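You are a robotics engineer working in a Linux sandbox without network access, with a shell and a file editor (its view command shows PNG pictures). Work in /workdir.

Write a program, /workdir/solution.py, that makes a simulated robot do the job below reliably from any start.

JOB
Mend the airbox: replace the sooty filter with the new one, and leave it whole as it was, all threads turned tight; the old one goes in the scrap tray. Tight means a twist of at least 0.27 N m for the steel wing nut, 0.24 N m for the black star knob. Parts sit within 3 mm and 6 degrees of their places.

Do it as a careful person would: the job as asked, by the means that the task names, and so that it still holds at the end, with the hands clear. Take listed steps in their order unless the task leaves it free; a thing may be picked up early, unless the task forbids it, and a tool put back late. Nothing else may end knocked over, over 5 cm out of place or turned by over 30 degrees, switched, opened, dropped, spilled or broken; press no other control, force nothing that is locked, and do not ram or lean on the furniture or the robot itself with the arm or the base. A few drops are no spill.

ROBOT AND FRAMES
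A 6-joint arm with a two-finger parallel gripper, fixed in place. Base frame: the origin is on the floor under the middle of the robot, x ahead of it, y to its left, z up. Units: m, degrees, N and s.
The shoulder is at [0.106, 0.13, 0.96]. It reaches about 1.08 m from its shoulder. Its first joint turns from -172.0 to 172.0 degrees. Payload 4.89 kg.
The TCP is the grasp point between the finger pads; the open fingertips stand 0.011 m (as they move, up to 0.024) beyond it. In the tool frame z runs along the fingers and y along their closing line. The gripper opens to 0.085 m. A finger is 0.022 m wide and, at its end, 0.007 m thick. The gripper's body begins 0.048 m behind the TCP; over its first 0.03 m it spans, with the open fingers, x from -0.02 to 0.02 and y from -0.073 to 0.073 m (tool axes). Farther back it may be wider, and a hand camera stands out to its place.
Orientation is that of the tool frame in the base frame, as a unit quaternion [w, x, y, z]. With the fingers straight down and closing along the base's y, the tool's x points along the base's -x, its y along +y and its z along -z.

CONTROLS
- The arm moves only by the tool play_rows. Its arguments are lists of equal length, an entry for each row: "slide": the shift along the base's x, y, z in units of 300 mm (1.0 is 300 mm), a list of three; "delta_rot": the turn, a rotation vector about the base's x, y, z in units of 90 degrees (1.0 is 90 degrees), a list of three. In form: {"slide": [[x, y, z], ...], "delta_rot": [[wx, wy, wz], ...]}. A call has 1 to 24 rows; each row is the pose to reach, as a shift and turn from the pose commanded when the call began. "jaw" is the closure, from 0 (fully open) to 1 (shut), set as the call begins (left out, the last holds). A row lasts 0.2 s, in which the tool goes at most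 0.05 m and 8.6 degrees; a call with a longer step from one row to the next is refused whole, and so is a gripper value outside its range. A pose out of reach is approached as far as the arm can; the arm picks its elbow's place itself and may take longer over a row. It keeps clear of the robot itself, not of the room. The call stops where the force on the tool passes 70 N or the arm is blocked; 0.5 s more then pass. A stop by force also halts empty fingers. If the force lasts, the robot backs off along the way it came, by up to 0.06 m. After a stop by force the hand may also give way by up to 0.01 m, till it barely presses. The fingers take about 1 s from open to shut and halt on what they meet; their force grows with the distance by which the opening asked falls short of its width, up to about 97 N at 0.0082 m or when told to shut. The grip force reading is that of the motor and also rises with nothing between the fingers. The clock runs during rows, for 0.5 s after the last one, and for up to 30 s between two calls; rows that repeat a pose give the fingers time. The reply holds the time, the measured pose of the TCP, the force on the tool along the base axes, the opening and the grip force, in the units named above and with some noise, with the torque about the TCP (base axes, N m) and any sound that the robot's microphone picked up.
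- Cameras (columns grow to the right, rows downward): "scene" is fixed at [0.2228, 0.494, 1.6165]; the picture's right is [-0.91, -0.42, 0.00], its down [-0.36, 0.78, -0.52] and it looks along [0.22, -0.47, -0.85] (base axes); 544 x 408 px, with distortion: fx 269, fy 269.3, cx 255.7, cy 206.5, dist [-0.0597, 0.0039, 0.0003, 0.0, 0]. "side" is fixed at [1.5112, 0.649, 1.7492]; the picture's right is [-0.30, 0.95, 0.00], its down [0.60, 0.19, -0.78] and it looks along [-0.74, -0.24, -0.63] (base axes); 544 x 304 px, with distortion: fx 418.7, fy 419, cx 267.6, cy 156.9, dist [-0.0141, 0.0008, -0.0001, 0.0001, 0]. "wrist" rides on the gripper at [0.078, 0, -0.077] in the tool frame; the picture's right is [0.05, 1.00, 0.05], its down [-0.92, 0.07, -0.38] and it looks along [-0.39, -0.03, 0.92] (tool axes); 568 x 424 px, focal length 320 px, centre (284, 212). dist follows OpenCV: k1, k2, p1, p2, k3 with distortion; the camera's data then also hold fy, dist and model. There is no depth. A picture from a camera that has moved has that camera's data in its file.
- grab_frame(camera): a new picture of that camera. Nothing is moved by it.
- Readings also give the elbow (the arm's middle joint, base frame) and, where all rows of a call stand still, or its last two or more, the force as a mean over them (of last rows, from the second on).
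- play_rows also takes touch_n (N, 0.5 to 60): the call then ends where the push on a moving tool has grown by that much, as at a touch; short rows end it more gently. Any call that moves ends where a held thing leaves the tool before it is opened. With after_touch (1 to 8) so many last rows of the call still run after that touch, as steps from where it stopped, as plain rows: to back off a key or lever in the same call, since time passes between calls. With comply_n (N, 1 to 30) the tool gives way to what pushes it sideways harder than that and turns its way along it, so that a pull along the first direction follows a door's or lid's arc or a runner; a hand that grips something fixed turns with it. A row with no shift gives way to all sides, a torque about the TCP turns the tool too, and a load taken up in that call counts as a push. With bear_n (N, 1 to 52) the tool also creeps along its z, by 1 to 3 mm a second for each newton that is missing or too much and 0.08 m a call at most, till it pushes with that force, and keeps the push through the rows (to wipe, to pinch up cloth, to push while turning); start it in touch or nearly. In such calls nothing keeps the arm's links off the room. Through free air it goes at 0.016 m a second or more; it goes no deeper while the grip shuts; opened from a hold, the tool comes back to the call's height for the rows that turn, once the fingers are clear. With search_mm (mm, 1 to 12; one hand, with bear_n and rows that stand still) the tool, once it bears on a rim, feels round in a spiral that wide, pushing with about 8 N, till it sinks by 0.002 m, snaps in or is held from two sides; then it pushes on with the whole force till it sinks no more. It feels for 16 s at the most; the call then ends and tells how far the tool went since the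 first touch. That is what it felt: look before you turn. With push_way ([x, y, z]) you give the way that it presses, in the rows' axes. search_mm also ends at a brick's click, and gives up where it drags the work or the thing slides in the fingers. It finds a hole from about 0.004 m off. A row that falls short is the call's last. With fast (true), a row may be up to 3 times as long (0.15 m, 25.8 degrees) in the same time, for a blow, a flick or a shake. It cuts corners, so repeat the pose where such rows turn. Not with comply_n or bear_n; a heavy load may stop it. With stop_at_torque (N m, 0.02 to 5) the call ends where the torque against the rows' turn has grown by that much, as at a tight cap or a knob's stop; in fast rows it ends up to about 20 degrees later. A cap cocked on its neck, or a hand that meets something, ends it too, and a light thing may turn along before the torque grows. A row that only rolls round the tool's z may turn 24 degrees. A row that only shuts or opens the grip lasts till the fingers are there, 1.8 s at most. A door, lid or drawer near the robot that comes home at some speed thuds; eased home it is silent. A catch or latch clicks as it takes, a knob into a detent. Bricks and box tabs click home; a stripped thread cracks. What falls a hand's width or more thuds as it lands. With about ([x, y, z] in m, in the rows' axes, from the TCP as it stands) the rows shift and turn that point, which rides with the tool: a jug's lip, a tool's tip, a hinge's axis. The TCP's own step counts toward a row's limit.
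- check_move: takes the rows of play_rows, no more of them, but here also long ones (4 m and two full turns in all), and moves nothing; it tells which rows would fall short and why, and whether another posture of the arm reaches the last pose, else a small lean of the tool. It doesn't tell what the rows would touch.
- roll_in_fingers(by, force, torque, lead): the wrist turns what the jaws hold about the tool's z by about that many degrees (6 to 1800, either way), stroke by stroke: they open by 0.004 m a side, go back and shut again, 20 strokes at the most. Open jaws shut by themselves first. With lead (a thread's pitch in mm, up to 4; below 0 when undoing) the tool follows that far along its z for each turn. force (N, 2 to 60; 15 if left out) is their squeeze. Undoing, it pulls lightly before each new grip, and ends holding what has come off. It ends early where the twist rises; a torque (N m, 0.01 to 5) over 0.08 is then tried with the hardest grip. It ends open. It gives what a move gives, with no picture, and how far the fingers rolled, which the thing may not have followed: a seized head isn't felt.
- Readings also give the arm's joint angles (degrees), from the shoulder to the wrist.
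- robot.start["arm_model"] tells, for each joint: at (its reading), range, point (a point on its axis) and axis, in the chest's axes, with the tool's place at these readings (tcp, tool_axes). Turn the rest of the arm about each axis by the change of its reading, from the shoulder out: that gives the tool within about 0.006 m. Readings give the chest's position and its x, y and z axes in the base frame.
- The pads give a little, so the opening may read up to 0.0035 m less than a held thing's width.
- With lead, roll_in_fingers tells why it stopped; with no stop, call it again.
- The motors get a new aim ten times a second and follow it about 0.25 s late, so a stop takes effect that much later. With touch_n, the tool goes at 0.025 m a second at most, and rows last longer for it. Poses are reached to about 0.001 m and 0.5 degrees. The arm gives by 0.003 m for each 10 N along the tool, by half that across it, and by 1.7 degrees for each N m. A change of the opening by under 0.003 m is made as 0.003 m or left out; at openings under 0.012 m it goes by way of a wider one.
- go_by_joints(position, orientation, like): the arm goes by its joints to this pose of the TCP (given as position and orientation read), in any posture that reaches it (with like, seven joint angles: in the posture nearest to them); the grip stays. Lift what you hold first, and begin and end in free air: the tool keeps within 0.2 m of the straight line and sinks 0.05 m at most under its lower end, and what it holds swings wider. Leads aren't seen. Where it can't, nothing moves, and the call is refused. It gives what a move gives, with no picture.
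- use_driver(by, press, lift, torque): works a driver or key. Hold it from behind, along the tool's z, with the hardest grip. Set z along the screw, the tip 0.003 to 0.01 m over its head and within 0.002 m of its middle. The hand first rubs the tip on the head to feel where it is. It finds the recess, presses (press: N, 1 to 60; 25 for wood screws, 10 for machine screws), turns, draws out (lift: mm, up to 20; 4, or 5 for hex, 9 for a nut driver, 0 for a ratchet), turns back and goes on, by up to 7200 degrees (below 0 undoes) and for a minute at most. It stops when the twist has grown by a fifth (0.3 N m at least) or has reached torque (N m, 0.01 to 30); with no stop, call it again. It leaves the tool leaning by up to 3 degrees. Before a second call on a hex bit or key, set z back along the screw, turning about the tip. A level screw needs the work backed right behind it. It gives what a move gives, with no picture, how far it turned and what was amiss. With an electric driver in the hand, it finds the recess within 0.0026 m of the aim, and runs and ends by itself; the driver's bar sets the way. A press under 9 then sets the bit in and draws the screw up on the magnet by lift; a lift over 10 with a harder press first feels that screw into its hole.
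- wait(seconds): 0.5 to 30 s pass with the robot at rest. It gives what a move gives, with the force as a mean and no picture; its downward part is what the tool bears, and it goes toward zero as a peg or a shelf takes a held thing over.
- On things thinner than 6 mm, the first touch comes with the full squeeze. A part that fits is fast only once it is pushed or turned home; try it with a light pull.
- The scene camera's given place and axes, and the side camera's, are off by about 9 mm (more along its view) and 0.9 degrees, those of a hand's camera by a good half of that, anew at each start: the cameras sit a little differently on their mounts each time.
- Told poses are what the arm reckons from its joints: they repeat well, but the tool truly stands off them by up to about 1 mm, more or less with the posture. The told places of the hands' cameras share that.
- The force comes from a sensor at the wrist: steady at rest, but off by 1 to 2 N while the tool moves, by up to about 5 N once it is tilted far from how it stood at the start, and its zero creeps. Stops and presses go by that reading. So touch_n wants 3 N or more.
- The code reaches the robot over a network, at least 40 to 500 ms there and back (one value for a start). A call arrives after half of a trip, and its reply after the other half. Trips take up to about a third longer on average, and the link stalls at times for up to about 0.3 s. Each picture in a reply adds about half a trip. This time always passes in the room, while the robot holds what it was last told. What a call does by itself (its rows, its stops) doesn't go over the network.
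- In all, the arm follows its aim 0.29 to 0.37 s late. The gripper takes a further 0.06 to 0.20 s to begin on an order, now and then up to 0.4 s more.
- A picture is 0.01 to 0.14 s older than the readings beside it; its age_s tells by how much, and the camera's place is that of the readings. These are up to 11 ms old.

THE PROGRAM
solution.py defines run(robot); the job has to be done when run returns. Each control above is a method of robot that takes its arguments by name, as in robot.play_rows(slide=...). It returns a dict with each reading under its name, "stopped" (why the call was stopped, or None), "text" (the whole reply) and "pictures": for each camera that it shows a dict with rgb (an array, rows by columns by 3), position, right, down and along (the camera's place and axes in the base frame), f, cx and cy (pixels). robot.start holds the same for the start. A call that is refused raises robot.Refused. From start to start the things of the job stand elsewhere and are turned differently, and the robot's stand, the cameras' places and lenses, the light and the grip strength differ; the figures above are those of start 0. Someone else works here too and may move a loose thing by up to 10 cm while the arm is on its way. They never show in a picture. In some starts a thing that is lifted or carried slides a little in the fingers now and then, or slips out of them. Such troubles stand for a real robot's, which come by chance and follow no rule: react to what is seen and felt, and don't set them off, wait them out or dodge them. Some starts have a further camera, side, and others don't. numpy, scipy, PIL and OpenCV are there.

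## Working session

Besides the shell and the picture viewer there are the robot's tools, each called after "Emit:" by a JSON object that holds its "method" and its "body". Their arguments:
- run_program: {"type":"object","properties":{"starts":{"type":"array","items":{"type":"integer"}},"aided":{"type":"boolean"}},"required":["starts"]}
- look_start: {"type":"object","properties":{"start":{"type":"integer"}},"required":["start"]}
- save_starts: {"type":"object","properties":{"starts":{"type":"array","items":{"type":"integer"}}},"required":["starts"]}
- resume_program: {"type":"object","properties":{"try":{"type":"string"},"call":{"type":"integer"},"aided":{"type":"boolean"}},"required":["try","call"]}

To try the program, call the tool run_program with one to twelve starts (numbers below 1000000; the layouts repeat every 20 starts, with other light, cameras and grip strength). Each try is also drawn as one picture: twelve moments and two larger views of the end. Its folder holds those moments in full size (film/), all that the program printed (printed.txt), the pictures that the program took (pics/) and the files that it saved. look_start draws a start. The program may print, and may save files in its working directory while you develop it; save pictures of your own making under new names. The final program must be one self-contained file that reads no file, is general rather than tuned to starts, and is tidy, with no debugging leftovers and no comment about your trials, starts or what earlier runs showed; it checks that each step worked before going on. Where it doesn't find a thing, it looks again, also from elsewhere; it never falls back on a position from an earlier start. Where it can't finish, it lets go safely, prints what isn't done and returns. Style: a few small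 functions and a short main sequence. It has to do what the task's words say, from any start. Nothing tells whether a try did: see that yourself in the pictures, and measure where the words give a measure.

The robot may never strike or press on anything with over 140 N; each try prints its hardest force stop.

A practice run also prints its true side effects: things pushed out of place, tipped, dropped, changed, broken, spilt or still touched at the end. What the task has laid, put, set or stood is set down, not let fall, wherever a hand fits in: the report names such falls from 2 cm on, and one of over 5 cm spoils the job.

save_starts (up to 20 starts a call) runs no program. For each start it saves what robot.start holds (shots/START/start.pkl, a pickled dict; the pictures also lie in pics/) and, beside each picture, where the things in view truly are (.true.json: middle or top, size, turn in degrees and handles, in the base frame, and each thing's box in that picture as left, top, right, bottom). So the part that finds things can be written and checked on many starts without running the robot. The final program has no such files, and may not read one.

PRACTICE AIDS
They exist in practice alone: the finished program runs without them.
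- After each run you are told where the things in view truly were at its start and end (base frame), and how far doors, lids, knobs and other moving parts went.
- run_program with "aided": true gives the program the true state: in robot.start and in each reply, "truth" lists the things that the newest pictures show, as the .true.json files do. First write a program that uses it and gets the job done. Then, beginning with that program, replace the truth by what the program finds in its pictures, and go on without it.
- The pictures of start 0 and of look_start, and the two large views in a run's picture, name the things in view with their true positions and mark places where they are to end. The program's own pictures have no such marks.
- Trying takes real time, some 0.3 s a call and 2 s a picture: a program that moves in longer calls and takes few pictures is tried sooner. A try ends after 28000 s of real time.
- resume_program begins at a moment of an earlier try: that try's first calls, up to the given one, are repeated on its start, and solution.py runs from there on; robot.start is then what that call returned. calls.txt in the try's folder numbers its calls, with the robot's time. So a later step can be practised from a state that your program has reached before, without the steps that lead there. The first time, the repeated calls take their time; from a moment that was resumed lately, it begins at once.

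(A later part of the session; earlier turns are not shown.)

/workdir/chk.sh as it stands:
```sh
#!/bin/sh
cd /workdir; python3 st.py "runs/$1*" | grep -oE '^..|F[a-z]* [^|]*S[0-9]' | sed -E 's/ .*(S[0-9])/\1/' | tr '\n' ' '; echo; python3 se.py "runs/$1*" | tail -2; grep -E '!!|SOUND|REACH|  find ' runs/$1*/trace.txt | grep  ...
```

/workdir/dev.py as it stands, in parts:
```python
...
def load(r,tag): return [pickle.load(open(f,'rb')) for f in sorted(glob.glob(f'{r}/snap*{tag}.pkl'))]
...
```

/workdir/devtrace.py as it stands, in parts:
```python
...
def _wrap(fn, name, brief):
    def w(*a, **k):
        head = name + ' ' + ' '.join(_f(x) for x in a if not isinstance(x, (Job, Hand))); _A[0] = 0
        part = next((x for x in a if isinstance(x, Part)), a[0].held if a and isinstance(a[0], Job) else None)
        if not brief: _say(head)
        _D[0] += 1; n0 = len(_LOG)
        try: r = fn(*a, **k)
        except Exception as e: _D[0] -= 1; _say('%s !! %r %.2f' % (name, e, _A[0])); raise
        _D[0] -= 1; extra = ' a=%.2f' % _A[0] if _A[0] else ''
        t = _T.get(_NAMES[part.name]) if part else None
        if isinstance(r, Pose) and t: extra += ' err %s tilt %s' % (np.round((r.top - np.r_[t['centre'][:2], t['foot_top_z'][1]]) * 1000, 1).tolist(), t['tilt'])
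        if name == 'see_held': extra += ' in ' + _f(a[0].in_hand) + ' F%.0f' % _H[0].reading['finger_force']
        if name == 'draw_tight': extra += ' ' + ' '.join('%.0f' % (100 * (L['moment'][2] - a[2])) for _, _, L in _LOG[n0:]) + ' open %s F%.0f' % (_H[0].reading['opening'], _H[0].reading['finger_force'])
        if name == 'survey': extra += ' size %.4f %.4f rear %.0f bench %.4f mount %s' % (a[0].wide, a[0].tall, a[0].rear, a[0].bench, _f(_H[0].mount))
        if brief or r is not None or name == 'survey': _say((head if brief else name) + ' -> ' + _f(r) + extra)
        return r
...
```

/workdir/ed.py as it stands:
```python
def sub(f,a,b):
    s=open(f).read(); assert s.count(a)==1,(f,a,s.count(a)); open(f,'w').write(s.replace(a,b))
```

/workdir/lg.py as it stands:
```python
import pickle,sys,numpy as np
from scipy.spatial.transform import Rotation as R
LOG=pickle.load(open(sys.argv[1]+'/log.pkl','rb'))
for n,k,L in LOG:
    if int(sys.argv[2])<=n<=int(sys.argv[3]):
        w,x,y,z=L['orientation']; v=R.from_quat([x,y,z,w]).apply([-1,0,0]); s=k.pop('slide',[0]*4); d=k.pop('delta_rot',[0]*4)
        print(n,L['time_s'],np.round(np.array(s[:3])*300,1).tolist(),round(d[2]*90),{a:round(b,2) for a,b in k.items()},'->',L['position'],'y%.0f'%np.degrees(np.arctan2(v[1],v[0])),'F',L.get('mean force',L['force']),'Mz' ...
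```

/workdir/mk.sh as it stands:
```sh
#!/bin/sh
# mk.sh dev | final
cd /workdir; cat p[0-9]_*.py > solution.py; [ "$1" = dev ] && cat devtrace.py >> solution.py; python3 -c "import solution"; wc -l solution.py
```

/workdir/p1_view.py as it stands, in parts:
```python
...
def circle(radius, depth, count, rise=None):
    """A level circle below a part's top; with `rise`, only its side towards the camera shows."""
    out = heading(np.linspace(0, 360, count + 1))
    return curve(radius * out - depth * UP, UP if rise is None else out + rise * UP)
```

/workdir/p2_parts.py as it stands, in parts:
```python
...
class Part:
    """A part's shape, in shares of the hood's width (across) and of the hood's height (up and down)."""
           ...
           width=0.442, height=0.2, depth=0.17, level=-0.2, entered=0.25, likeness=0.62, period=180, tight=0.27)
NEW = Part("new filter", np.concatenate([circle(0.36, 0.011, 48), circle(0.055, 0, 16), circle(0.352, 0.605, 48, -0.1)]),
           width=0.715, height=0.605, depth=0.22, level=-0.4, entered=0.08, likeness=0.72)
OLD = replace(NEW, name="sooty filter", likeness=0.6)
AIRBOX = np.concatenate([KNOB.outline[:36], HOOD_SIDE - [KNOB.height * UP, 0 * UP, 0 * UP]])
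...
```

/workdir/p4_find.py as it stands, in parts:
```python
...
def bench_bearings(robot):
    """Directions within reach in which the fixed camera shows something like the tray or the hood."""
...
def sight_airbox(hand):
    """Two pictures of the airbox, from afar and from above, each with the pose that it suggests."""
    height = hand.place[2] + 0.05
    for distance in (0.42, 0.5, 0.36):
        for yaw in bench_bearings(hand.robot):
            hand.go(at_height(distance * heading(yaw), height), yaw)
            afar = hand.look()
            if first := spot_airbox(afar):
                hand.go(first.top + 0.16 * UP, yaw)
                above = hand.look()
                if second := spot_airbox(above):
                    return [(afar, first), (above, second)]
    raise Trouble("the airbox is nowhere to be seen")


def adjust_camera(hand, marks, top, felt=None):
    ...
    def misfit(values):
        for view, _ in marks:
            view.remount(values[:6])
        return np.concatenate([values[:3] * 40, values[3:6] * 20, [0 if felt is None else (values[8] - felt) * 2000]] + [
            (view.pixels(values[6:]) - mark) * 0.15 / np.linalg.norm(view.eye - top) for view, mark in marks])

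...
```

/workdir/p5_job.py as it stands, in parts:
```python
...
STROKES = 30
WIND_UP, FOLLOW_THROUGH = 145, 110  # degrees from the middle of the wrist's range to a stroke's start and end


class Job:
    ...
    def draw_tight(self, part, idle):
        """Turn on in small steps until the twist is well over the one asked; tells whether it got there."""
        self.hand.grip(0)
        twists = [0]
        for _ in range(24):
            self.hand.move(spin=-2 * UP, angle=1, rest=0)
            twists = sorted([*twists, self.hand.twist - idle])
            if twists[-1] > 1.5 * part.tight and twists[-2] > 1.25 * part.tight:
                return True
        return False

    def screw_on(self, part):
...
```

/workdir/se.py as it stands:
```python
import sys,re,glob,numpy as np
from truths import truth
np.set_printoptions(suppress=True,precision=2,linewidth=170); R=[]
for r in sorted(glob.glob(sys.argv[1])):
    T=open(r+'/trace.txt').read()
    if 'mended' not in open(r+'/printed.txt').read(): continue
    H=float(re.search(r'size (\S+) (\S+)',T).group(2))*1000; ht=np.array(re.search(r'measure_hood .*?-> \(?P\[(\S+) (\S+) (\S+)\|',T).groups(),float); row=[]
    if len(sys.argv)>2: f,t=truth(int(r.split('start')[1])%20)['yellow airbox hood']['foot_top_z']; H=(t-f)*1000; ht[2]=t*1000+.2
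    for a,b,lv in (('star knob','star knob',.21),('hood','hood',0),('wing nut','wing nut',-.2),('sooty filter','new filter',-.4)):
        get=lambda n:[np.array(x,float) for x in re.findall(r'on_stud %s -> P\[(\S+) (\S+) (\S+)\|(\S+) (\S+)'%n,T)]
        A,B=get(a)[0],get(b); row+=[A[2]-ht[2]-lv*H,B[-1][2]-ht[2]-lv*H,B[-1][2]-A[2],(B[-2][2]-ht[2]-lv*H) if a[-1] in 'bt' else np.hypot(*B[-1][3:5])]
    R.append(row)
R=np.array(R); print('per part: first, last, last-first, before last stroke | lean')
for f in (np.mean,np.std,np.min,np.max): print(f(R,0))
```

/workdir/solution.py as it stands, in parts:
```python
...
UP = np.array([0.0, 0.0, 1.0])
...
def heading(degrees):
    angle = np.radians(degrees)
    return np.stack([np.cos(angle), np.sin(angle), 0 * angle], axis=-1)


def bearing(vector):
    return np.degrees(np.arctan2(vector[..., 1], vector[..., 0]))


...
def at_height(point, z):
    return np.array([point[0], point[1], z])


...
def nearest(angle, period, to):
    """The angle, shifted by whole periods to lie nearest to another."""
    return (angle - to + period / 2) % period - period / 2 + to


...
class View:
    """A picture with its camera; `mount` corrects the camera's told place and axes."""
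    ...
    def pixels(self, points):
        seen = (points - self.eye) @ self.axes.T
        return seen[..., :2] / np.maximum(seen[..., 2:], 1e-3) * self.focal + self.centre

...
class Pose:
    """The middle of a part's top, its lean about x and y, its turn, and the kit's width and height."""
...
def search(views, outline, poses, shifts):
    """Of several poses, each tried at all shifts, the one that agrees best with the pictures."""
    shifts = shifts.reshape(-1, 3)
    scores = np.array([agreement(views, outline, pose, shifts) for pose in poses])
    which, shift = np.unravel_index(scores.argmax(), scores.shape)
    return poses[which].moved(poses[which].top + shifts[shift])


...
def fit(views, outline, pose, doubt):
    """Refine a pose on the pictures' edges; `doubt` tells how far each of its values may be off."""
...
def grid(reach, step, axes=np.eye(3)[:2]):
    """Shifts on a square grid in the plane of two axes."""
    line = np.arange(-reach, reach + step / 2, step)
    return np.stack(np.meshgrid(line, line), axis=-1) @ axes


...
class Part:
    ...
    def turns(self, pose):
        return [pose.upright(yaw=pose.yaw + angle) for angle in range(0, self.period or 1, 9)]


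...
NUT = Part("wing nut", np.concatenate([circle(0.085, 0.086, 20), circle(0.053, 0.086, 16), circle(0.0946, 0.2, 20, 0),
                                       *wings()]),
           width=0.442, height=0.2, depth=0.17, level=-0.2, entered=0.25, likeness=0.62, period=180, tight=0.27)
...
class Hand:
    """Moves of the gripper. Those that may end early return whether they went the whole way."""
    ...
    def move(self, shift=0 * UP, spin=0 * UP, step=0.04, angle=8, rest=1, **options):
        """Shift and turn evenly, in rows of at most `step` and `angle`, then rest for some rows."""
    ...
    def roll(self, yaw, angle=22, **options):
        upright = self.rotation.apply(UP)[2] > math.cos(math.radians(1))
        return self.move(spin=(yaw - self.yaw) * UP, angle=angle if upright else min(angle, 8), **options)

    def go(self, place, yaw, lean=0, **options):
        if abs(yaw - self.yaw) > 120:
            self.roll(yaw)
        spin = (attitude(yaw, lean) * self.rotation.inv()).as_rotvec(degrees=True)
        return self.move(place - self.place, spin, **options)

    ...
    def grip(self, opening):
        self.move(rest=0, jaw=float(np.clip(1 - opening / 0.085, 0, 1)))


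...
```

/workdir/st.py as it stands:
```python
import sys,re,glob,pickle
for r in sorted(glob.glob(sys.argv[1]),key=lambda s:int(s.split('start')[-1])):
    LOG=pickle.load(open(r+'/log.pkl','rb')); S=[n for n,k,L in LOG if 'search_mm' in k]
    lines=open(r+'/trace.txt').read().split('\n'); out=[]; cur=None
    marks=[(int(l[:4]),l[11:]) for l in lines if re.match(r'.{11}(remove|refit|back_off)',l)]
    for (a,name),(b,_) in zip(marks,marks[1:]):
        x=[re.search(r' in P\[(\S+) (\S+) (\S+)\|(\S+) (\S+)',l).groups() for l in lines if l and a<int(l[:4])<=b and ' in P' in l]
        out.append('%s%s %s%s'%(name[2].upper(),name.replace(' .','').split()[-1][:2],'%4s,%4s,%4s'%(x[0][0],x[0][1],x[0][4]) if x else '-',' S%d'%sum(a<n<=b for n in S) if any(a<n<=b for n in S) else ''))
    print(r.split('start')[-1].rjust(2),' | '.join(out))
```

Emit:
{"method": "resume_program", "body": {"try": "022_start51", "call": 532, "aided": true}}

```text
start 51: the program ran to its end; ended at 1072 s after 107 calls; force stops 0; side effects: af knob is still touched; picture: runs/028_start51/film.png
truly, at the start (base frame, m): new filter middle [0.531, 0.619, 0.806], turned 31.0 degrees; yellow airbox hood middle [0.352, 0.618, 0.889], turned 51.0 degrees; black star knob middle [0.352, 0.618, 0.944], turned 51.0 degrees; scrap top [0.46, 0.826, 0.783], turned 35.0 degrees
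truly, at the end (base frame, m): yellow airbox hood middle [0.352, 0.618, 0.889], turned 52.0 degrees; black star knob middle [0.352, 0.618, 0.944], turned 43.0 degrees; sooty filter middle [0.458, 0.828, 0.811], turned -24.0 degrees; scrap top [0.46, 0.826, 0.783], turned 35.0 degrees; scrap tray middle [0.46, 0.826, 0.794], turned 35.0 degrees; airbox leaflet middle [0.115, 0.783, 0.923], turned 47.0 degrees; gold friction plate middle [0.626, 0.828, 0.783], turned 93.0 degrees
F 92.1 [36, 49, 0, 32, 43, 17, -21, 26, -14, 38] -38.33950820297852
-10 [51, 23, 33, 43, 4, 9] 0.03 -10.0
-19 [63, 51, 13, 28, 49, 30] 0.03 -20.0
-29 [60, 69, 36, 51, 48, 27] 0.03 -29.0
-39 [74, 54, 57, 48, 54, 45] 0.03 -38.0
-49 [58, 58, 85, 69, 38, 23] 0.03 -47.0
-59 [88, 77, 74, 46, 46, 43] 0.0304 -56.0
-68 [68, 86, 71, 30, 21, 24] 0.0304 -65.0
-78 [93, 113, 33, 22, 74, 83] 0.0307 -73.0
-88 [82, 82, 5, 63, 0, 54] 0.0312 -77.0
-98 [84, 42, 5, 2, -22, -30] 0.0307 -78.0
-110 [10, 18, -34, -19, 0, -15] 0.03 -78.0
-117 [140, 122, 110, 114, 113, 27] 0.03 -81.0
```

Emit:
{"method": "resume_program", "body": {"try": "022_start51", "call": 409, "aided": true}}

```text
start 51: the program ran to its end; ended at 837 s after 107 calls; force stops 0; side effects: af wing is still touched; picture: runs/029_start51/film.png
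truly, at the start (base frame, m): new filter middle [0.531, 0.619, 0.806], turned 31.0 degrees; yellow airbox hood middle [0.352, 0.618, 0.889], turned 51.0 degrees; black star knob middle [0.352, 0.618, 0.944], turned 51.0 degrees; scrap top [0.46, 0.826, 0.783], turned 35.0 degrees
truly, at the end (base frame, m): new filter middle [0.352, 0.618, 0.87], turned 24.0 degrees; yellow airbox hood middle [0.25, 0.493, 0.825], turned -39.0 degrees; steel wing nut middle [0.352, 0.618, 0.907], turned -2.0 degrees; black star knob middle [0.345, 0.441, 0.788], turned 128.0 degrees; sooty filter middle [0.458, 0.828, 0.811], turned -24.0 degrees; scrap top [0.46, 0.826, 0.783], turned 35.0 degrees; scrap tray middle [0.46, 0.826, 0.794], turned 35.0 degrees; airbox leaflet middle [0.115, 0.783, 0.923], turned 47.0 degrees; gold friction plate middle [0.626, 0.828, 0.783], turned 93.0 degrees; white rope pulley middle [0.612, 0.956, 0.792], turned 59.0 degrees
F 93.8 [36, 24, 37, 29, 27, 32, 32, 25, 30, 20] -21.603729997709394
-5 [38, 36, 29, 32, 28, 26] 0.0137 -6.0
-10 [50, 41, 39, 31, 32, 31] 0.0137 -11.0
-14 [61, 45, 39, 44, 31, 31] 0.0137 -15.0
-19 [65, 53, 52, 42, 44, 42] 0.0137 -20.0
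-24 [76, 67, 59, 55, 51, 47] 0.0137 -25.0
-29 [75, 75, 70, 56, 64, 64] 0.0137 -30.0
-33 [89, 81, 72, 62, 61, 57] 0.0137 -35.0
-38 [82, 90, 89, 77, 62, 72] 0.0137 -40.0
-43 [122, 92, 86, 78, 73, 83] 0.0137 -45.0
-48 [109, 103, 95, 86, 77, 89] 0.0137 -49.0
-53 [146, 116, 108, 102, 86, 78] 0.0132 -55.0
-58 [145, 114, 103, 92, 89, 84] 0.0132 -59.0
```

```bash
cd /workdir; cat > x1.py <<'EOF'


def run(robot):
    h=Hand(robot); w=h.reading['opening']; p=h.place+0.001*UP
    def ty():
        L=robot.grab_frame(camera='wrist')
        return [t for t in L['truth'] if 'knob' in t['name']][0]['yaw']
    def mz(n):
        v=[]
        for _ in range(n): h.move(rest=0); v.append(h.twist)
        return (np.array(v)*100).round().astype(int).tolist()
    t0=ty()
    def regrip():
        h.grip(w+.013); y=nearest(ty(),36,h.middle+60); h.roll(y); h.go(p,y,rest=3); h.grip(0)
    regrip(); h.move(spin=60*UP); print('undone',ty()-t0); regrip()
    h.reading=robot.roll_in_fingers(by=200,force=30,torque=0.3,lead=1); print(h.reading['text'][-330:].replace('\n',' | '), h.reading['stopped'], ty()-t0)
    regrip(); print(mz(8))
    for ang,kw in ((2,{}),(8,{}),(24,{}),(24,{}),(72,dict(fast=True))):
        regrip(); h.move(spin=-30*UP,angle=ang,rest=0,**kw); print(ang,h.twist,h.reading['opening'],ty()-t0)
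    regrip(); print(mz(12))
    for i in range(6): h.move(spin=-2*UP,angle=1,rest=0); print(mz(8),h.reading['opening'],ty()-t0)
EOF
cat p[0-3]_*.py x1.py > solution.py
```

```text
(no output)
```

Emit:
{"method": "resume_program", "body": {"try": "019_start29", "call": 539, "aided": true}}

```text
start 29: the program crashed; ended at 1091 s after 62 calls; force stops 0; side effects: af knob is still touched; picture: runs/030_start29/film.png
truly, at the start (base frame, m): new filter middle [0.662, 0.469, 0.774], turned -1.0 degrees; yellow airbox hood middle [0.438, 0.469, 0.857], turned 50.0 degrees; black star knob middle [0.438, 0.469, 0.916], turned -116.0 degrees; scrap top [0.591, 0.605, 0.75], turned 72.0 degrees
truly, at the end (base frame, m): new filter middle [0.439, 0.469, 0.838], turned -2.0 degrees; yellow airbox hood middle [0.438, 0.469, 0.857], turned 50.0 degrees; black star knob middle [0.438, 0.469, 0.914], turned 80.0 degrees; sooty filter middle [0.592, 0.606, 0.778], turned 50.0 degrees; scrap top [0.591, 0.605, 0.75], turned 72.0 degrees; scrap tray middle [0.591, 0.605, 0.761], turned 72.0 degrees; airbox leaflet middle [0.274, 0.679, 0.886], turned 52.0 degrees; gold friction plate middle [0.722, 0.739, 0.75], turned 76.0 degrees
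undone 59.0
, -0.08, 0.02] | opening: 0.0452 | finger_force: 0.0 | joint angles: [38.3, 19.7, 0.0, 98.8, 118.5, 90.0, -38.3] | elbow: [0.1679, 0.094, 1.3599] | chest position: [0.0001, 0.0, 0.96] | chest axes: [[1.0, 0.0, 0.0], [0.0, 1.0, 0.0], [0.0, 0.0, 1.0]] | fingers rolled: 38.0 | strokes: 2 | stopped: the twist at the wrist rose to the torque asked for the twist at the wrist rose to the torque asked for 2.0
[3, 6, 1, 4, -2, -1, 1, -10]
2 0.56 0.0308 -22.0
8 0.24 0.0312 -26.0
24 0.23 0.0308 -26.0
24 0.28 0.0312 -29.0
Traceback (most recent call last):
  File "solution.py", line 363, in run
    regrip(); h.move(spin=-30*UP,angle=ang,rest=0,**kw); print(ang,h.twist,h.reading['opening'],ty()-t0)
              ~~~~~~^^^^^^^^^^^^^^^^^^^^^^^^^^^^^^^^^^^
  File "solution.py", line 322, in move
    self.reading = self.robot.play_rows(slide=np.outer(rows - done, shift / 0.3).tolist(),
                   ~~~~~~~~~~~~~~~~~~~~^^^^^^^^^^^^^^^^^^^^^^^^^^^^^^^^^^^^^^^^^^^^^^^^^^^
Refused: row 1 steps farther than a row can; nothing moved
```

```bash
cd /workdir; python3 - <<'EOF'
import pickle,glob,json,numpy as np
for d in sorted(glob.glob('shots/*'),key=lambda s:int(s.split('/')[1])):
    S=pickle.load(open(d+'/start.pkl','rb')); p=np.array(S['position'])
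    hood=None
    for f in glob.glob(d+'/**/*.true.json',recursive=True):
        J=json.load(open(f)); J=J if isinstance(J,list) else next(v for v in J.values() if isinstance(v,list))
        for t in J:
            if 'hood' in t['name']: hood=np.array(t['centre'])
    print(d[6:],'r%.2f b%.0f z%.2f'%(np.hypot(*p[:2]),np.degrees(np.arctan2(p[1],p[0])),p[2]), None if hood is None else 'hood r%.2f b%.0f dz%.2f'%(np.hypot(*hood[:2]),np.degrees(np.arctan2(hood[1],hood[0])),p[2]-hood[2]))
EOF
for s in 41 48; do python3 lg.py runs/022_start$s 1 6 | cut -c1-120; done
```

```text
0 r0.51 b-2 z1.20 hood r0.66 b44 dz0.32
1 r0.64 b25 z1.11 hood r0.73 b40 dz0.29
2 r0.60 b29 z1.03 hood r0.62 b50 dz0.33
3 r0.56 b22 z1.02 hood r0.60 b45 dz0.24
4 r0.47 b86 z1.24 hood r0.66 b42 dz0.27
5 r0.61 b47 z1.10 hood r0.58 b57 dz0.27
6 r0.56 b61 z0.97 hood r0.77 b58 dz0.27
7 r0.64 b41 z1.11 hood r0.57 b34 dz0.31
8 r0.60 b22 z1.07 hood r0.72 b44 dz0.29
9 r0.56 b24 z1.10 hood r0.64 b47 dz0.25
10 r0.56 b23 z0.97 hood r0.64 b61 dz0.24
11 r0.44 b103 z1.21 hood r0.71 b60 dz0.32
12 r0.56 b2 z1.06 hood r0.72 b47 dz0.26
13 r0.43 b30 z1.09 hood r0.67 b41 dz0.28
14 r0.62 b12 z1.10 hood r0.66 b45 dz0.24
15 r0.39 b38 z1.28 hood r0.66 b61 dz0.33
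16 r0.49 b37 z1.16 hood r0.66 b48 dz0.34
17 r0.63 b35 z1.07 hood r0.59 b50 dz0.32
18 r0.52 b16 z1.16 hood r0.60 b44 dz0.32
19 r0.47 b9 z1.27 hood r0.61 b47 dz0.31
2 1.5 [213.2, -58.2, 50.0] 51 {} -> [0.0804, 0.3763, 1.2547] y7 F [0.1, 1.2, -0.6] Mz 0.01 0.0851 0.0 
4 6.0 [259.4, -129.4, 43.2] 29 {} -> [0.0802, 0.3763, 1.2547] y7 F [0.0, 1.1, -0.2] Mz 0.0 0.0851 0.0 
6 10.3 [142.4, -20.1, 43.2] 51 {} -> [0.081, 0.3766, 1.2547] y7 F [-0.8, 0.4, -0.3] Mz 0.01 0.0851 0.1 
2 2.2 [226.4, -142.6, 50.0] 44 {} -> [0.1548, 0.3856, 1.0842] y16 F [-0.5, 0.3, -0.9] Mz 0.01 0.0851 0.2 
4 9.6 [205.7, -170.1, 32.1] 15 {} -> [0.1549, 0.3856, 1.0843] y16 F [-0.3, 0.3, -0.5] Mz 0.01 0.0851 0.1 
6 14.7 [238.6, -238.9, 32.0] 4 {} -> [0.1549, 0.3856, 1.0843] y16 F [-0.3, 0.3, -0.4] Mz 0.0 0.0851 0.0 
```

```bash
cd /workdir && python3 - <<'EOF'
from ed import sub
sub('p4_find.py','''    for distance in (0.42, 0.5, 0.36):
        for yaw in bench_bearings(hand.robot):
            hand.go(at_height(distance * heading(yaw), height), yaw)
''','''    for distance in (0.5, 0.43, 0.56):
        for yaw in bench_bearings(hand.robot):
            for towards in ((bearing(hand.place) + yaw) / 2, yaw):
                hand.go(at_height(distance * heading(towards), height), towards)
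''')
sub('p5_job.py','''        """Turn on in small steps until the twist is well over the one asked; tells whether it got there."""
        self.hand.grip(0)
        twists = [0]
        for _ in range(24):
            self.hand.move(spin=-2 * UP, angle=1, rest=0)
            twists = sorted([*twists, self.hand.twist - idle])
            if twists[-1] > 1.5 * part.tight and twists[-2] > 1.25 * part.tight:
                return True
        return False
''','''        """Turn on until four steps have each taken well over the twist asked; tells whether they did."""
        hand, hard_steps = self.hand, 0
        hand.grip(0)
        while hard_steps < 4 and hand.yaw > hand.middle - WRIST_END and hand.move(spin=-5 * UP, angle=2.5, rest=0):
            hard_steps += hand.twist - idle > 1.3 * part.tight
        return hard_steps == 4
''')
sub('p5_job.py','''WIND_UP, FOLLOW_THROUGH = 145, 110  # degrees from the middle of the wrist's range to a stroke's start and end
''','''# Degrees from the middle of the wrist's range to a stroke's start, to its end, and to the last usable yaw.
WIND_UP, FOLLOW_THROUGH, WRIST_END = 145, 110, 165
''')
sub('devtrace.py',"""+ ' open %s F%.0f' % (_H[0].reading['opening'], _H[0].reading['finger_force'])
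""","""+ ' open %s F%.0f' % (_H[0].reading['opening'], _H[0].reading['finger_force']) + (' REST %.2f' % np.mean([_H[0].move(rest=0) and _H[0].twist - a[2] for _ in range(8)]) if r else '')
""")
EOF
awk 'length>120{print FILENAME": "FNR}' p[0-9]_*.py; python3 -m pyflakes solution.py 2>/dev/null | head; ./mk.sh dev
```

```text
p2_parts.py: 47
p4_find.py: 51
987 solution.py
```

```bash
cd /workdir && python3 - <<'EOF'
from ed import sub
sub('p2_parts.py','''NEW = Part("new filter", np.concatenate([circle(0.36, 0.011, 48), circle(0.055, 0, 16), circle(0.352, 0.605, 48, -0.1)]),
''','''NEW = Part("new filter", np.concatenate([circle(0.36, 0.011, 48), circle(0.055, 0, 16),
                                         circle(0.352, 0.605, 48, -0.1)]),
''')
sub('p4_find.py','''        return np.concatenate([values[:3] * 40, values[3:6] * 20, [0 if felt is None else (values[8] - felt) * 2000]] + [
''','''        off_felt = 0 if felt is None else values[8] - felt
        return np.concatenate([values[:3] * 40, values[3:6] * 20, [off_felt * 2000]] + [
''')
EOF
awk 'length>120{print FILENAME": "FNR}' p[0-9]_*.py; ./mk.sh dev
```

```text
989 solution.py
```

Emit:
{"method": "run_program", "body": {"starts": [60,61,62,63,64,65,66,67,68,69,70,71]}}

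```text
start 60: the program ran to its end; ended at 1107 s after 625 calls; force stops 0; side effects: none; picture: runs/031_start60/film.png
truly, at the start (base frame, m): new filter middle [0.642, 0.434, 0.806], turned -89.0 degrees; yellow airbox hood middle [0.478, 0.456, 0.884], turned 47.0 degrees; black star knob middle [0.478, 0.456, 0.934], turned 96.0 degrees; scrap top [0.693, 0.608, 0.786], turned -112.0 degrees
truly, at the end (base frame, m): new filter middle [0.478, 0.456, 0.868], turned -81.0 degrees; yellow airbox hood middle [0.478, 0.457, 0.884], turned 48.0 degrees; black star knob middle [0.478, 0.456, 0.933], turned -85.0 degrees; sooty filter middle [0.693, 0.61, 0.81], turned -28.0 degrees; scrap top [0.693, 0.608, 0.786], turned -112.0 degrees; airbox leaflet middle [0.267, 0.589, 0.919], turned 46.0 degrees; scrap tray middle [0.693, 0.608, 0.797], turned -112.0 degrees
The airbox is mended.

start 61: the program ran to its end; ended at 1081 s after 545 calls; force stops 0; side effects: none; picture: runs/031_start61/film.png
truly, at the start (base frame, m): new filter middle [0.711, 0.496, 0.749], turned -71.0 degrees; yellow airbox hood middle [0.555, 0.468, 0.825], turned 43.0 degrees; black star knob middle [0.555, 0.468, 0.876], turned 40.0 degrees; scrap top [0.672, 0.67, 0.729], turned 37.0 degrees; door lever middle [-0.039, 0.472, 0.979], turned to -0.0 degrees (shut 0.0, open 40.0); airbox leaflet middle [0.424, 0.698, 0.844], turned 42.0 degrees
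truly, at the end (base frame, m): new filter middle [0.555, 0.469, 0.809], turned -78.0 degrees; yellow airbox hood middle [0.555, 0.468, 0.825], turned 41.0 degrees; black star knob middle [0.555, 0.468, 0.874], turned 146.0 degrees; sooty filter middle [0.672, 0.674, 0.754], turned -47.0 degrees; scrap top [0.672, 0.671, 0.729], turned 37.0 degrees; airbox leaflet middle [0.424, 0.698, 0.844], turned 42.0 degrees; scrap tray middle [0.672, 0.671, 0.74], turned 37.0 degrees
truly, parts that move: door lever turns from 0 (shut) to 40 (open) degrees: -0 at the start, -0 to -0 on the way, -0 at the end
The airbox is mended.

start 62: the program ran to its end; ended at 1162 s after 624 calls; force stops 0; side effects: none; picture: runs/031_start62/film.png
truly, at the start (base frame, m): new filter middle [0.508, 0.409, 0.638], turned -139.0 degrees; yellow airbox hood middle [0.398, 0.473, 0.707], turned 39.0 degrees; black star knob middle [0.398, 0.473, 0.752], turned -93.0 degrees; scrap top [0.527, 0.619, 0.62], turned 34.0 degrees
truly, at the end (base frame, m): new filter middle [0.398, 0.473, 0.693], turned -137.0 degrees; yellow airbox hood middle [0.398, 0.473, 0.707], turned 39.0 degrees; black star knob middle [0.398, 0.473, 0.75], turned 160.0 degrees; sooty filter middle [0.527, 0.62, 0.642], turned 39.0 degrees; scrap top [0.528, 0.619, 0.62], turned 34.0 degrees; airbox leaflet middle [0.251, 0.65, 0.733], turned 40.0 degrees; scrap tray middle [0.528, 0.619, 0.63], turned 34.0 degrees; gold friction plate middle [0.711, 0.622, 0.621], turned 12.0 degrees
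The airbox is mended.

start 63: the program ran to its end; ended at 1084 s after 610 calls; force stops 0; side effects: none; picture: runs/031_start63/film.png
truly, at the start (base frame, m): new filter middle [0.669, 0.396, 0.705], turned -86.0 degrees; yellow airbox hood middle [0.426, 0.424, 0.782], turned 45.0 degrees; black star knob middle [0.426, 0.424, 0.832], turned -9.0 degrees; scrap top [0.592, 0.58, 0.684], turned 57.0 degrees; airbox leaflet middle [0.272, 0.635, 0.81], turned 36.0 degrees
truly, at the end (base frame, m): new filter middle [0.426, 0.423, 0.765], turned -81.0 degrees; yellow airbox hood middle [0.427, 0.424, 0.782], turned 45.0 degrees; black star knob middle [0.426, 0.424, 0.831], turned -97.0 degrees; sooty filter middle [0.593, 0.581, 0.709], turned 45.0 degrees; scrap top [0.592, 0.58, 0.684], turned 57.0 degrees; airbox leaflet middle [0.272, 0.635, 0.81], turned 36.0 degrees; scrap tray middle [0.592, 0.58, 0.696], turned 57.0 degrees
The airbox is mended.

start 64: the program ran to its end; ended at 1091 s after 624 calls; force stops 0; side effects: none; picture: runs/031_start64/film.png
truly, at the start (base frame, m): new filter middle [0.705, 0.436, 0.882], turned -62.0 degrees; yellow airbox hood middle [0.493, 0.44, 0.968], turned 38.0 degrees; black star knob middle [0.493, 0.44, 1.023], turned 63.0 degrees; scrap top [0.597, 0.588, 0.86], turned 33.0 degrees
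truly, at the end (base frame, m): new filter middle [0.493, 0.441, 0.95], turned -67.0 degrees; yellow airbox hood middle [0.493, 0.44, 0.968], turned 38.0 degrees; black star knob middle [0.493, 0.44, 1.022], turned -164.0 degrees; sooty filter middle [0.598, 0.59, 0.887], turned 38.0 degrees; scrap top [0.597, 0.588, 0.86], turned 33.0 degrees; airbox leaflet middle [0.355, 0.656, 1.007], turned 39.0 degrees; scrap tray middle [0.597, 0.588, 0.872], turned 33.0 degrees
The airbox is mended.

start 65: the program ran to its end; ended at 940 s after 551 calls; force stops 0; side effects: none; picture: runs/031_start65/film.png
truly, at the start (base frame, m): new filter middle [0.505, 0.447, 0.742], turned 157.0 degrees; yellow airbox hood middle [0.314, 0.486, 0.825], turned 49.0 degrees; black star knob middle [0.314, 0.486, 0.883], turned 43.0 degrees; scrap top [0.417, 0.631, 0.718], turned -138.0 degrees
truly, at the end (base frame, m): new filter middle [0.314, 0.486, 0.807], turned 153.0 degrees; yellow airbox hood middle [0.314, 0.486, 0.825], turned 49.0 degrees; black star knob middle [0.314, 0.486, 0.882], turned 147.0 degrees; sooty filter middle [0.416, 0.634, 0.746], turned 49.0 degrees; scrap top [0.417, 0.631, 0.718], turned -138.0 degrees; airbox leaflet middle [0.106, 0.642, 0.844], turned 36.0 degrees; scrap tray middle [0.417, 0.631, 0.729], turned -138.0 degrees
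The airbox is mended.

start 66: the program ran to its end; ended at 980 s after 564 calls; force stops 0; side effects: none; picture: runs/031_start66/film.png
truly, at the start (base frame, m): new filter middle [0.625, 0.75, 0.628], turned -50.0 degrees; yellow airbox hood middle [0.406, 0.653, 0.698], turned 51.0 degrees; black star knob middle [0.406, 0.653, 0.745], turned 51.0 degrees; scrap top [0.468, 0.826, 0.608], turned 53.0 degrees
truly, at the end (base frame, m): new filter middle [0.405, 0.653, 0.683], turned 29.0 degrees; yellow airbox hood middle [0.405, 0.653, 0.698], turned 51.0 degrees; black star knob middle [0.406, 0.653, 0.745], turned -150.0 degrees; sooty filter middle [0.467, 0.827, 0.632], turned 6.0 degrees; scrap top [0.468, 0.826, 0.608], turned 53.0 degrees; airbox leaflet middle [0.237, 0.834, 0.723], turned 50.0 degrees; scrap tray middle [0.468, 0.826, 0.618], turned 53.0 degrees
The airbox is mended.

start 67: the program ran to its end; ended at 761 s after 347 calls; force stops 0; side effects: none; picture: runs/031_start67/film.png
truly, at the start (base frame, m): new filter middle [0.591, 0.204, 0.716], turned 15.0 degrees; yellow airbox hood middle [0.478, 0.318, 0.794], turned 38.0 degrees; black star knob middle [0.478, 0.318, 0.846], turned -19.0 degrees; scrap top [0.639, 0.452, 0.694], turned 26.0 degrees
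truly, at the end (base frame, m): new filter middle [0.477, 0.318, 0.778], turned 16.0 degrees; yellow airbox hood middle [0.349, 0.244, 0.732], turned -51.0 degrees; steel wing nut middle [0.707, 0.361, 0.699], turned -140.0 degrees; black star knob middle [0.418, 0.165, 0.699], turned -71.0 degrees; sooty filter middle [0.639, 0.453, 0.72], turned 39.0 degrees; scrap top [0.639, 0.452, 0.694], turned 26.0 degrees; airbox leaflet middle [0.371, 0.523, 0.817], turned 43.0 degrees
Stopped: the wing nut is nowhere to be seen. Not done: fit and tighten the wing nut; fit the hood; fit and tighten the star knob.

start 68: the program ran to its end; ended at 1282 s after 619 calls; force stops 0; side effects: none; picture: runs/031_start68/film.png
truly, at the start (base frame, m): new filter middle [0.659, 0.494, 0.712], turned -11.0 degrees; yellow airbox hood middle [0.518, 0.499, 0.781], turned 46.0 degrees; black star knob middle [0.518, 0.499, 0.827], turned 103.0 degrees; scrap top [0.621, 0.626, 0.694], turned 46.0 degrees; airbox leaflet middle [0.37, 0.711, 0.811], turned 42.0 degrees
truly, at the end (base frame, m): new filter middle [0.517, 0.499, 0.766], turned -18.0 degrees; yellow airbox hood middle [0.517, 0.5, 0.781], turned 46.0 degrees; black star knob middle [0.518, 0.499, 0.825], turned 158.0 degrees; sooty filter middle [0.621, 0.627, 0.716], turned 46.0 degrees; scrap top [0.621, 0.626, 0.694], turned 46.0 degrees; scrap tray middle [0.621, 0.626, 0.703], turned 46.0 degrees; airbox leaflet middle [0.37, 0.711, 0.811], turned 42.0 degrees; gold friction plate middle [0.783, 0.629, 0.694], turned 80.0 degrees
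The airbox is mended.

start 69: the program ran to its end; ended at 1336 s after 607 calls; force stops 0; side effects: none; picture: runs/031_start69/film.png
truly, at the start (base frame, m): new filter middle [0.662, 0.469, 0.774], turned -1.0 degrees; yellow airbox hood middle [0.438, 0.469, 0.857], turned 50.0 degrees; black star knob middle [0.438, 0.469, 0.916], turned -116.0 degrees; scrap top [0.591, 0.605, 0.75], turned 72.0 degrees; airbox leaflet middle [0.274, 0.679, 0.886], turned 52.0 degrees
truly, at the end (base frame, m): new filter middle [0.438, 0.469, 0.838], turned 10.0 degrees; yellow airbox hood middle [0.439, 0.469, 0.857], turned 50.0 degrees; black star knob middle [0.438, 0.469, 0.914], turned 95.0 degrees; sooty filter middle [0.591, 0.606, 0.778], turned 50.0 degrees; scrap top [0.591, 0.605, 0.75], turned 72.0 degrees; airbox leaflet middle [0.274, 0.679, 0.886], turned 52.0 degrees; scrap tray middle [0.591, 0.605, 0.761], turned 72.0 degrees
The airbox is mended.

start 70: the program ran to its end; ended at 1157 s after 598 calls; force stops 0; side effects: none; picture: runs/031_start70/film.png
truly, at the start (base frame, m): new filter middle [0.493, 0.565, 0.659], turned -74.0 degrees; yellow airbox hood middle [0.317, 0.561, 0.729], turned 51.0 degrees; black star knob middle [0.317, 0.561, 0.777], turned 51.0 degrees; scrap top [0.386, 0.468, 0.639], turned -35.0 degrees; airbox leaflet middle [0.221, 0.754, 0.745], turned 40.0 degrees
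truly, at the end (base frame, m): new filter middle [0.318, 0.561, 0.714], turned -68.0 degrees; yellow airbox hood middle [0.318, 0.561, 0.729], turned 51.0 degrees; black star knob middle [0.317, 0.561, 0.777], turned 27.0 degrees; sooty filter middle [0.387, 0.468, 0.663], turned 51.0 degrees; scrap top [0.386, 0.468, 0.639], turned -35.0 degrees; scrap tray middle [0.386, 0.468, 0.648], turned -35.0 degrees; airbox leaflet middle [0.221, 0.754, 0.745], turned 40.0 degrees; gold friction plate middle [0.621, 0.731, 0.639], turned 83.0 degrees; white rope pulley middle [0.542, 0.847, 0.647], turned 95.0 degrees
The airbox is mended.

start 71: the program ran to its end; ended at 1061 s after 553 calls; force stops 0; side effects: none; picture: runs/031_start71/film.png
truly, at the start (base frame, m): new filter middle [0.531, 0.619, 0.806], turned 31.0 degrees; yellow airbox hood middle [0.352, 0.618, 0.889], turned 51.0 degrees; black star knob middle [0.352, 0.618, 0.944], turned 51.0 degrees; scrap top [0.46, 0.826, 0.783], turned 35.0 degrees
truly, at the end (base frame, m): new filter middle [0.352, 0.618, 0.87], turned 33.0 degrees; yellow airbox hood middle [0.352, 0.618, 0.889], turned 50.0 degrees; black star knob middle [0.352, 0.618, 0.944], turned 109.0 degrees; sooty filter middle [0.458, 0.831, 0.811], turned -23.0 degrees; scrap top [0.46, 0.826, 0.783], turned 35.0 degrees; airbox leaflet middle [0.115, 0.783, 0.923], turned 47.0 degrees; scrap tray middle [0.46, 0.826, 0.794], turned 35.0 degrees
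The airbox is mended.
```

```bash
cd /workdir; grep -h 'draw_tight' runs/031*/trace.txt | cut -c25-160; ./chk.sh 031; tail -22 runs/031_start67/trace.txt | cut -c1-160
```

```text
wing nut 0.02 -> True 25 37 38 46 58 open 0.0144 F58 REST 0.39
star knob 0 -> True 12 17 7 -5 31 39 19 70 60 65 open 0.0313 F58 REST 0.23
wing nut -0.01 -> True 22 34 35 47 57 74 66 open 0.0132 F66 REST 0.40
star knob -0.01 -> True -9 -7 23 -6 14 15 47 21 49 39 91 open 0.0288 F64 REST 0.27
wing nut 0 -> True 29 31 44 53 67 71 open 0.0132 F90 REST 0.38
star knob -0.02 -> True 10 10 29 30 37 46 31 55 54 open 0.0291 F88 REST 0.26
wing nut 0.02 -> True 29 38 49 58 66 open 0.0139 F64 REST 0.36
star knob 0 -> True -5 8 24 25 12 46 55 58 -4 39 open 0.0299 F65 REST 0.21
wing nut 0.01 -> True 27 31 37 67 64 94 open 0.0157 F67 REST 0.57
star knob 0 -> True -7 6 30 24 11 34 37 89 89 open 0.0325 F67 REST 0.26
wing nut 0 -> True 25 40 51 70 76 open 0.0147 F55 REST 0.53
star knob -0.01 -> True -7 12 14 29 58 49 73 89 open 0.0315 F54 REST 0.37
wing nut 0.01 -> True 31 36 52 58 70 open 0.0144 F55 REST 0.41
star knob -0.02 -> True 3 15 29 34 40 56 68 open 0.031 F54 REST 0.24
wing nut -0.01 -> True 24 37 44 49 55 open 0.0126 F35 REST 0.30
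star knob 0.01 -> True -10 17 17 30 32 41 48 53 open 0.0266 F35 REST 0.16
wing nut 0 -> True 20 43 52 58 77 open 0.0148 F31 REST 0.41
star knob 0 -> True 0 12 27 42 54 56 77 open 0.0304 F30 REST 0.23
wing nut 0 -> True 26 35 49 48 71 70 open 0.0136 F87 REST 0.35
star knob -0.03 -> True 9 -8 0 1 -9 13 50 37 9 25 66 71 open 0.0301 F85 REST 0.19
wing nut -0.01 -> True 34 48 56 71 82 open 0.0139 F86 REST 0.43
star knob 0 -> True 7 13 8 30 20 34 42 47 59 open 0.0301 F84 REST 0.29
60 61 62 63 64 65 66 FknS1 67 68 FfiS1 FknS1 69 70 FfiS1 71 
[-0.32 -0.75 -2.2  -0.78  0.   -0.5  -0.7   0.1  -0.48 -0.62 -3.3  -0.9  -0.8  -1.7  -1.    0.4 ]
[2.53 1.09 0.4  1.31 2.1  2.2  0.3  1.03 2.7  0.5  0.4  0.7  2.   2.1  0.1  1.08]
start60: 507   885   find star knob
start62: 245   448   SOUND heard: thud
start62: 246   453  set_down !! Mishap('the wing nut is not in the fingers') 0.00
start62: 249   458  find wing nut
start62: 330   604   find wing nut
start62: 334   610   find hood
start63: 454   790  see_held !! Mishap('the hood is not in the fingers') 0.00
start63: 454   790  find hood
start63: 487   843   find star knob
start67: 326   675   find wing nut
start67: 345   749   find !! Trouble('the wing nut is nowhere to be seen') 0.57
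start67: 345   749  pick_up !! Trouble('the wing nut is nowhere to be seen') 0.57
start67: 345   749 refit !! Trouble('the wing nut is nowhere to be seen') 0.57
start69: 284   615   find hood
 303   630   on_bench new filter . . 0.02 -> P[591.0 204.2 741.3|0.0 0.0 y-7] a=0.95
 306   637   grasp new filter 143 0 -> None
 308   640  see_held  -> P[591.1 204.5 929.7|-0.4 -0.2 y-7] a=0.83 in P[-0.1 -0.5 -1.4|0.4 0.4 y-150] F41
 308   640  slip_on new filter
 311   645   see_held  -> P[478.6 317.4 909.7|-0.8 -0.1 y-5] a=0.84 in P[-0.2 -0.3 -1.4|0.5 0.5 y-150] F41
 315   656   see_held  -> P[478.1 317.7 803.2|-0.5 -0.1 y-5] a=0.67 in P[0.0 0.1 -1.8|0.3 0.3 y-150] F41
 320   663  on_stud new filter -> P[477.3 318.2 802.5|0.3 0.7 y-7] a=0.82
 320   663 refit wing nut
 320   663  pick_up wing nut
 320   663   best_way wing nut [0.6487, 0.3113, 0.708] [-770.46, -590.46, -410.46, -230.46, -50.46, 129.54, 309.54, 489.54] -> (129.5,0)
 326   675   on_bench wing nut . . 0.02 -> None a=0.10
 326   675   find wing nut
 330   683    on_bench wing nut . .. 0.04 -> None a=0.58
 333   696    on_bench wing nut . .. 0.04 -> None a=0.54
 336   709    on_bench wing nut . .. 0.04 -> None a=0.43
 339   721    on_bench wing nut . .. 0.04 -> None a=0.44
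 342   734    on_bench wing nut . .. 0.04 -> None a=0.55
 345   749    on_bench wing nut . .. 0.04 -> None a=0.57
 345   749   find !! Trouble('the wing nut is nowhere to be seen') 0.57
 345   749  pick_up !! Trouble('the wing nut is nowhere to be seen') 0.57
 345   749 refit !! Trouble('the wing nut is nowhere to be seen') 0.57
 345   749 back_off 
```

View /workdir/runs/031_start67/film.png

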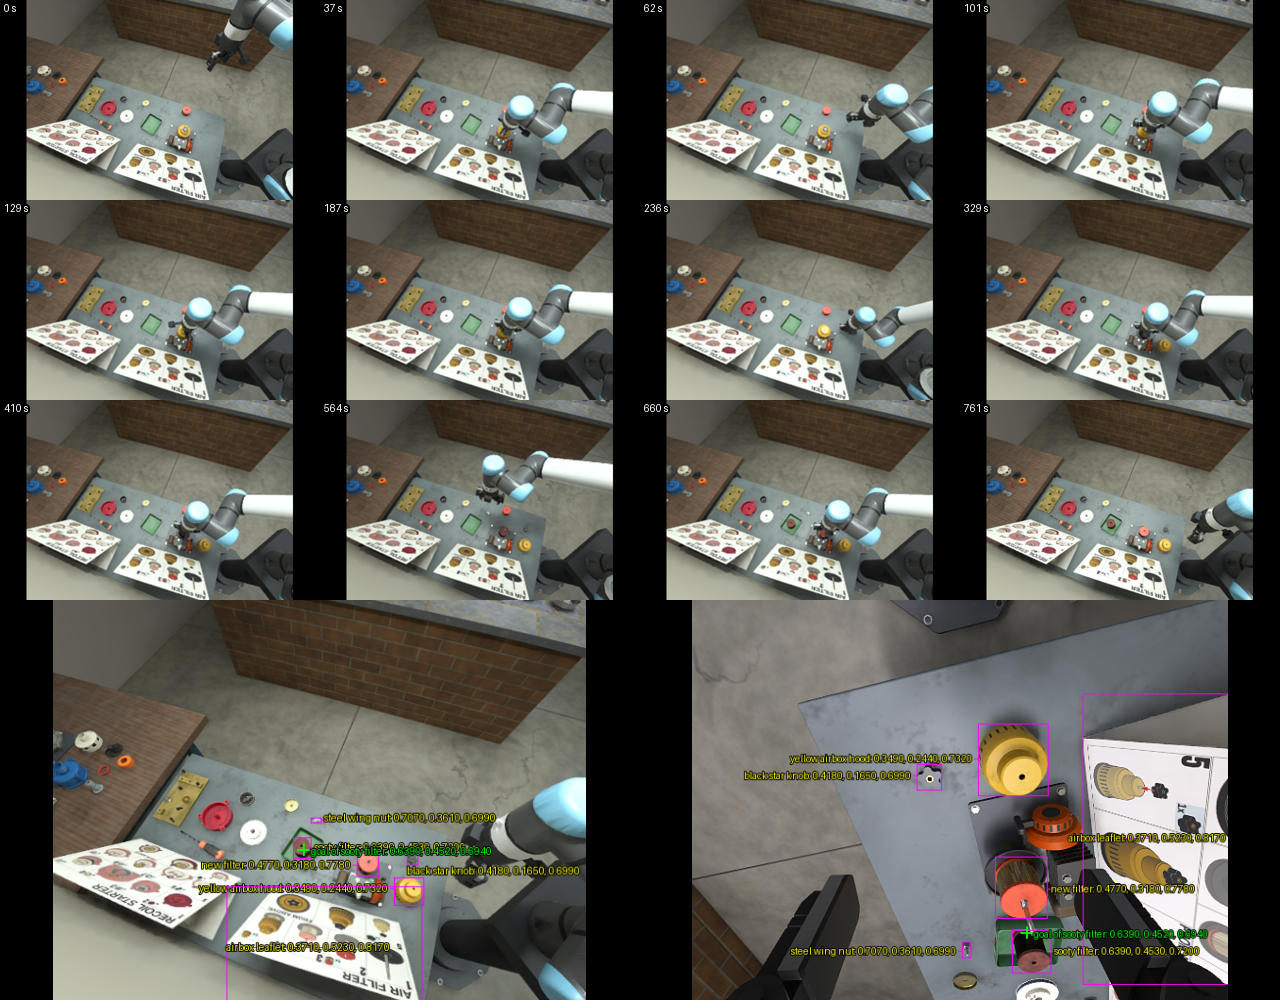

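```bash
cd /workdir && cat mont.py; grep survey runs/031_start67/trace.txt | tail -1; python3 mont.py runs/031_start67/snap_0326.pkl runs/031_start67/snap_0330.pkl; cat > t22.py <<'EOF'
import pickle,numpy as np,cv2
from solution import *
import solution
ag=solution._ag
for n in (330,333,336,339,342,345):
    S=pickle.load(open('runs/031_start67/snap_%04d.pkl'%n,'rb')); v=View(S['pictures']['wrist'],S['mount'])
    g=Pose(np.r_[.707,.361,.708,0,0,0,.0805,.083])
    p=search([v],NUT.outline,NUT.turns(g),grid(.006,.001)); p=fit([v],NUT.outline,p,[.003,.003,.002,0,0,5,0,0])
    print(n,v.pixels(g.top).round(),v.eye.round(3),p.top.round(4),p.yaw.round(),ag([v],NUT.outline,p).round(2))
EOF
python3 t22.py; grep -h -A1 ' find ' runs/0[123]*/trace.txt | grep on_bench | grep -v 'new filter' | sed 's/.*on_bench//' | cut -c1-100
```

```text
import sys,pickle,glob,cv2,numpy as np
def mont(ims,out,cols=3):
    h=max(i.shape[0] for i in ims); w=max(i.shape[1] for i in ims)
    ims=[cv2.copyMakeBorder(i,0,h-i.shape[0],0,w-i.shape[1],cv2.BORDER_CONSTANT) for i in ims]
    while len(ims)%cols: ims.append(ims[0]*0)
    cv2.imwrite(out,np.vstack([np.hstack(ims[i:i+cols]) for i in range(0,len(ims),cols)]))
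if __name__=='__main__':
    ims=[]
    for f in sys.argv[1:]:
        L=pickle.load(open(f,'rb'))
        for p in L['pictures'].values():
            im=p['rgb'][:,:,::-1].copy(); cv2.putText(im,f.split('/')[-1][5:-4],(5,20),0,.6,(0,255,255),1); ims.append(im)
    mont(ims,'v/m.png',3 if len(ims)>4 else 2)
  42    90 survey -> None a=0.93 size 0.0766 0.0826 rear 145 bench 0.6907 mount [-0.0018, -0.0025, 0.0022, -0.0027, -0.0095, -0.0056]
330 [297. 236.] [0.545 0.256 1.025] [0.7074 0.3608 0.7064] 129.0 [0.6]
333 [251. 231.] [0.535 0.296 1.025] [0.707  0.3604 0.7069] 129.0 [0.53]
336 [349. 278.] [0.501 0.179 1.025] [0.7077 0.3601 0.7075] 129.0 [0.37]
339 [366. 341.] [0.384 0.119 1.025] [0.7062 0.3557 0.7076] 140.0 [0.18]
342 [150. 222.] [0.485 0.373 1.025] [0.7088 0.3608 0.7029] 130.0 [0.55]
345 [292. 385.] [0.283 0.131 1.024] [0.7043 0.3569 0.7077] 130.0 [0.25]
 wing nut . .. 0.04 -> P[347.0 294.5 651.2|0.0 0.0 y153] a=0.81 err [0.0, -0.5, 0.2] tilt 0
 hood . .. 0.04 -> P[560.4 275.4 762.2|0.0 0.0 y1] a=0.88 err [0.4, -0.6, -0.8] tilt 0
 star knob . .. 0.04 -> P[423.8 215.4 798.1|0.0 0.0 y-100] a=0.77
 hood . .. 0.04 -> None a=0.30
 wing nut . .. 0.04 -> P[509.6 209.8 745.8|0.0 0.0 y-21] a=0.70
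 hood . .. 0.04 -> P[448.0 321.0 928.1|0.0 0.0 y-0] a=0.89
 hood . .. 0.04 -> P[202.2 459.6 934.9|0.0 0.0 y-75] a=0.85
 hood . .. 0.04 -> P[201.7 459.5 934.9|0.0 0.0 y-75] a=0.85
 hood . .. 0.04 -> P[201.9 459.6 935.2|0.0 0.0 y-75] a=0.85
 hood . .. 0.04 -> P[202.1 459.7 934.9|0.0 0.0 y-75] a=0.85
 hood . .. 0.04 -> P[202.0 459.5 935.2|0.0 0.0 y-75] a=0.86
 hood . .. 0.04 -> P[202.2 459.7 934.7|0.0 0.0 y-75] a=0.86
 hood . .. 0.04 -> P[202.1 459.5 934.9|0.0 0.0 y-75] a=0.85
 hood . .. 0.04 -> P[201.9 460.1 934.4|0.0 0.0 y-75] a=0.85
 star knob . .. 0.04 -> None a=0.62
 star knob . .. 0.04 -> None a=0.58
 hood . .. 0.04 -> P[491.5 419.4 809.4|0.0 0.0 y1] a=0.92 err [-1.5, -0.6, 1.4] tilt 0
 star knob . .. 0.04 -> P[367.5 436.1 621.0|0.0 0.0 y-57] a=0.81 err [-0.5, 1.1, -0.0] tilt 0
 wing nut . .. 0.04 -> P[544.3 228.7 749.1|0.0 0.0 y153] a=0.76 err [1.3, -0.3, 2.1] tilt 0
 wing nut . .. 0.04 -> P[557.4 347.6 798.3|0.0 0.0 y-20] a=0.71
 star knob . .. 0.04 -> P[333.0 234.0 691.9|0.0 0.0 y-97] a=0.81
 hood . .. 0.04 -> P[168.4 462.8 716.7|0.0 0.0 y-80] a=0.90
 star knob . .. 0.04 -> P[554.7 277.8 796.5|0.0 0.0 y-91] a=0.76
 wing nut . .. 0.04 -> P[587.5 519.2 631.6|0.0 0.0 y-5] a=0.74
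 wing nut . .. 0.04 -> P[496.3 365.2 631.3|0.0 0.0 y102] a=0.65
 hood . .. 0.04 -> P[272.0 391.0 689.0|0.0 0.0 y-96] a=0.87
 hood . .. 0.04 -> P[324.8 307.1 763.2|0.0 0.0 y-91] a=0.93
 star knob . .. 0.04 -> P[294.6 285.5 696.8|0.0 0.0 y-101] a=0.78
 wing nut . .. 0.04 -> None a=0.58
 hood . .. 0.04 -> P[335.9 347.9 841.0|0.0 0.0 y-86] a=0.85
```

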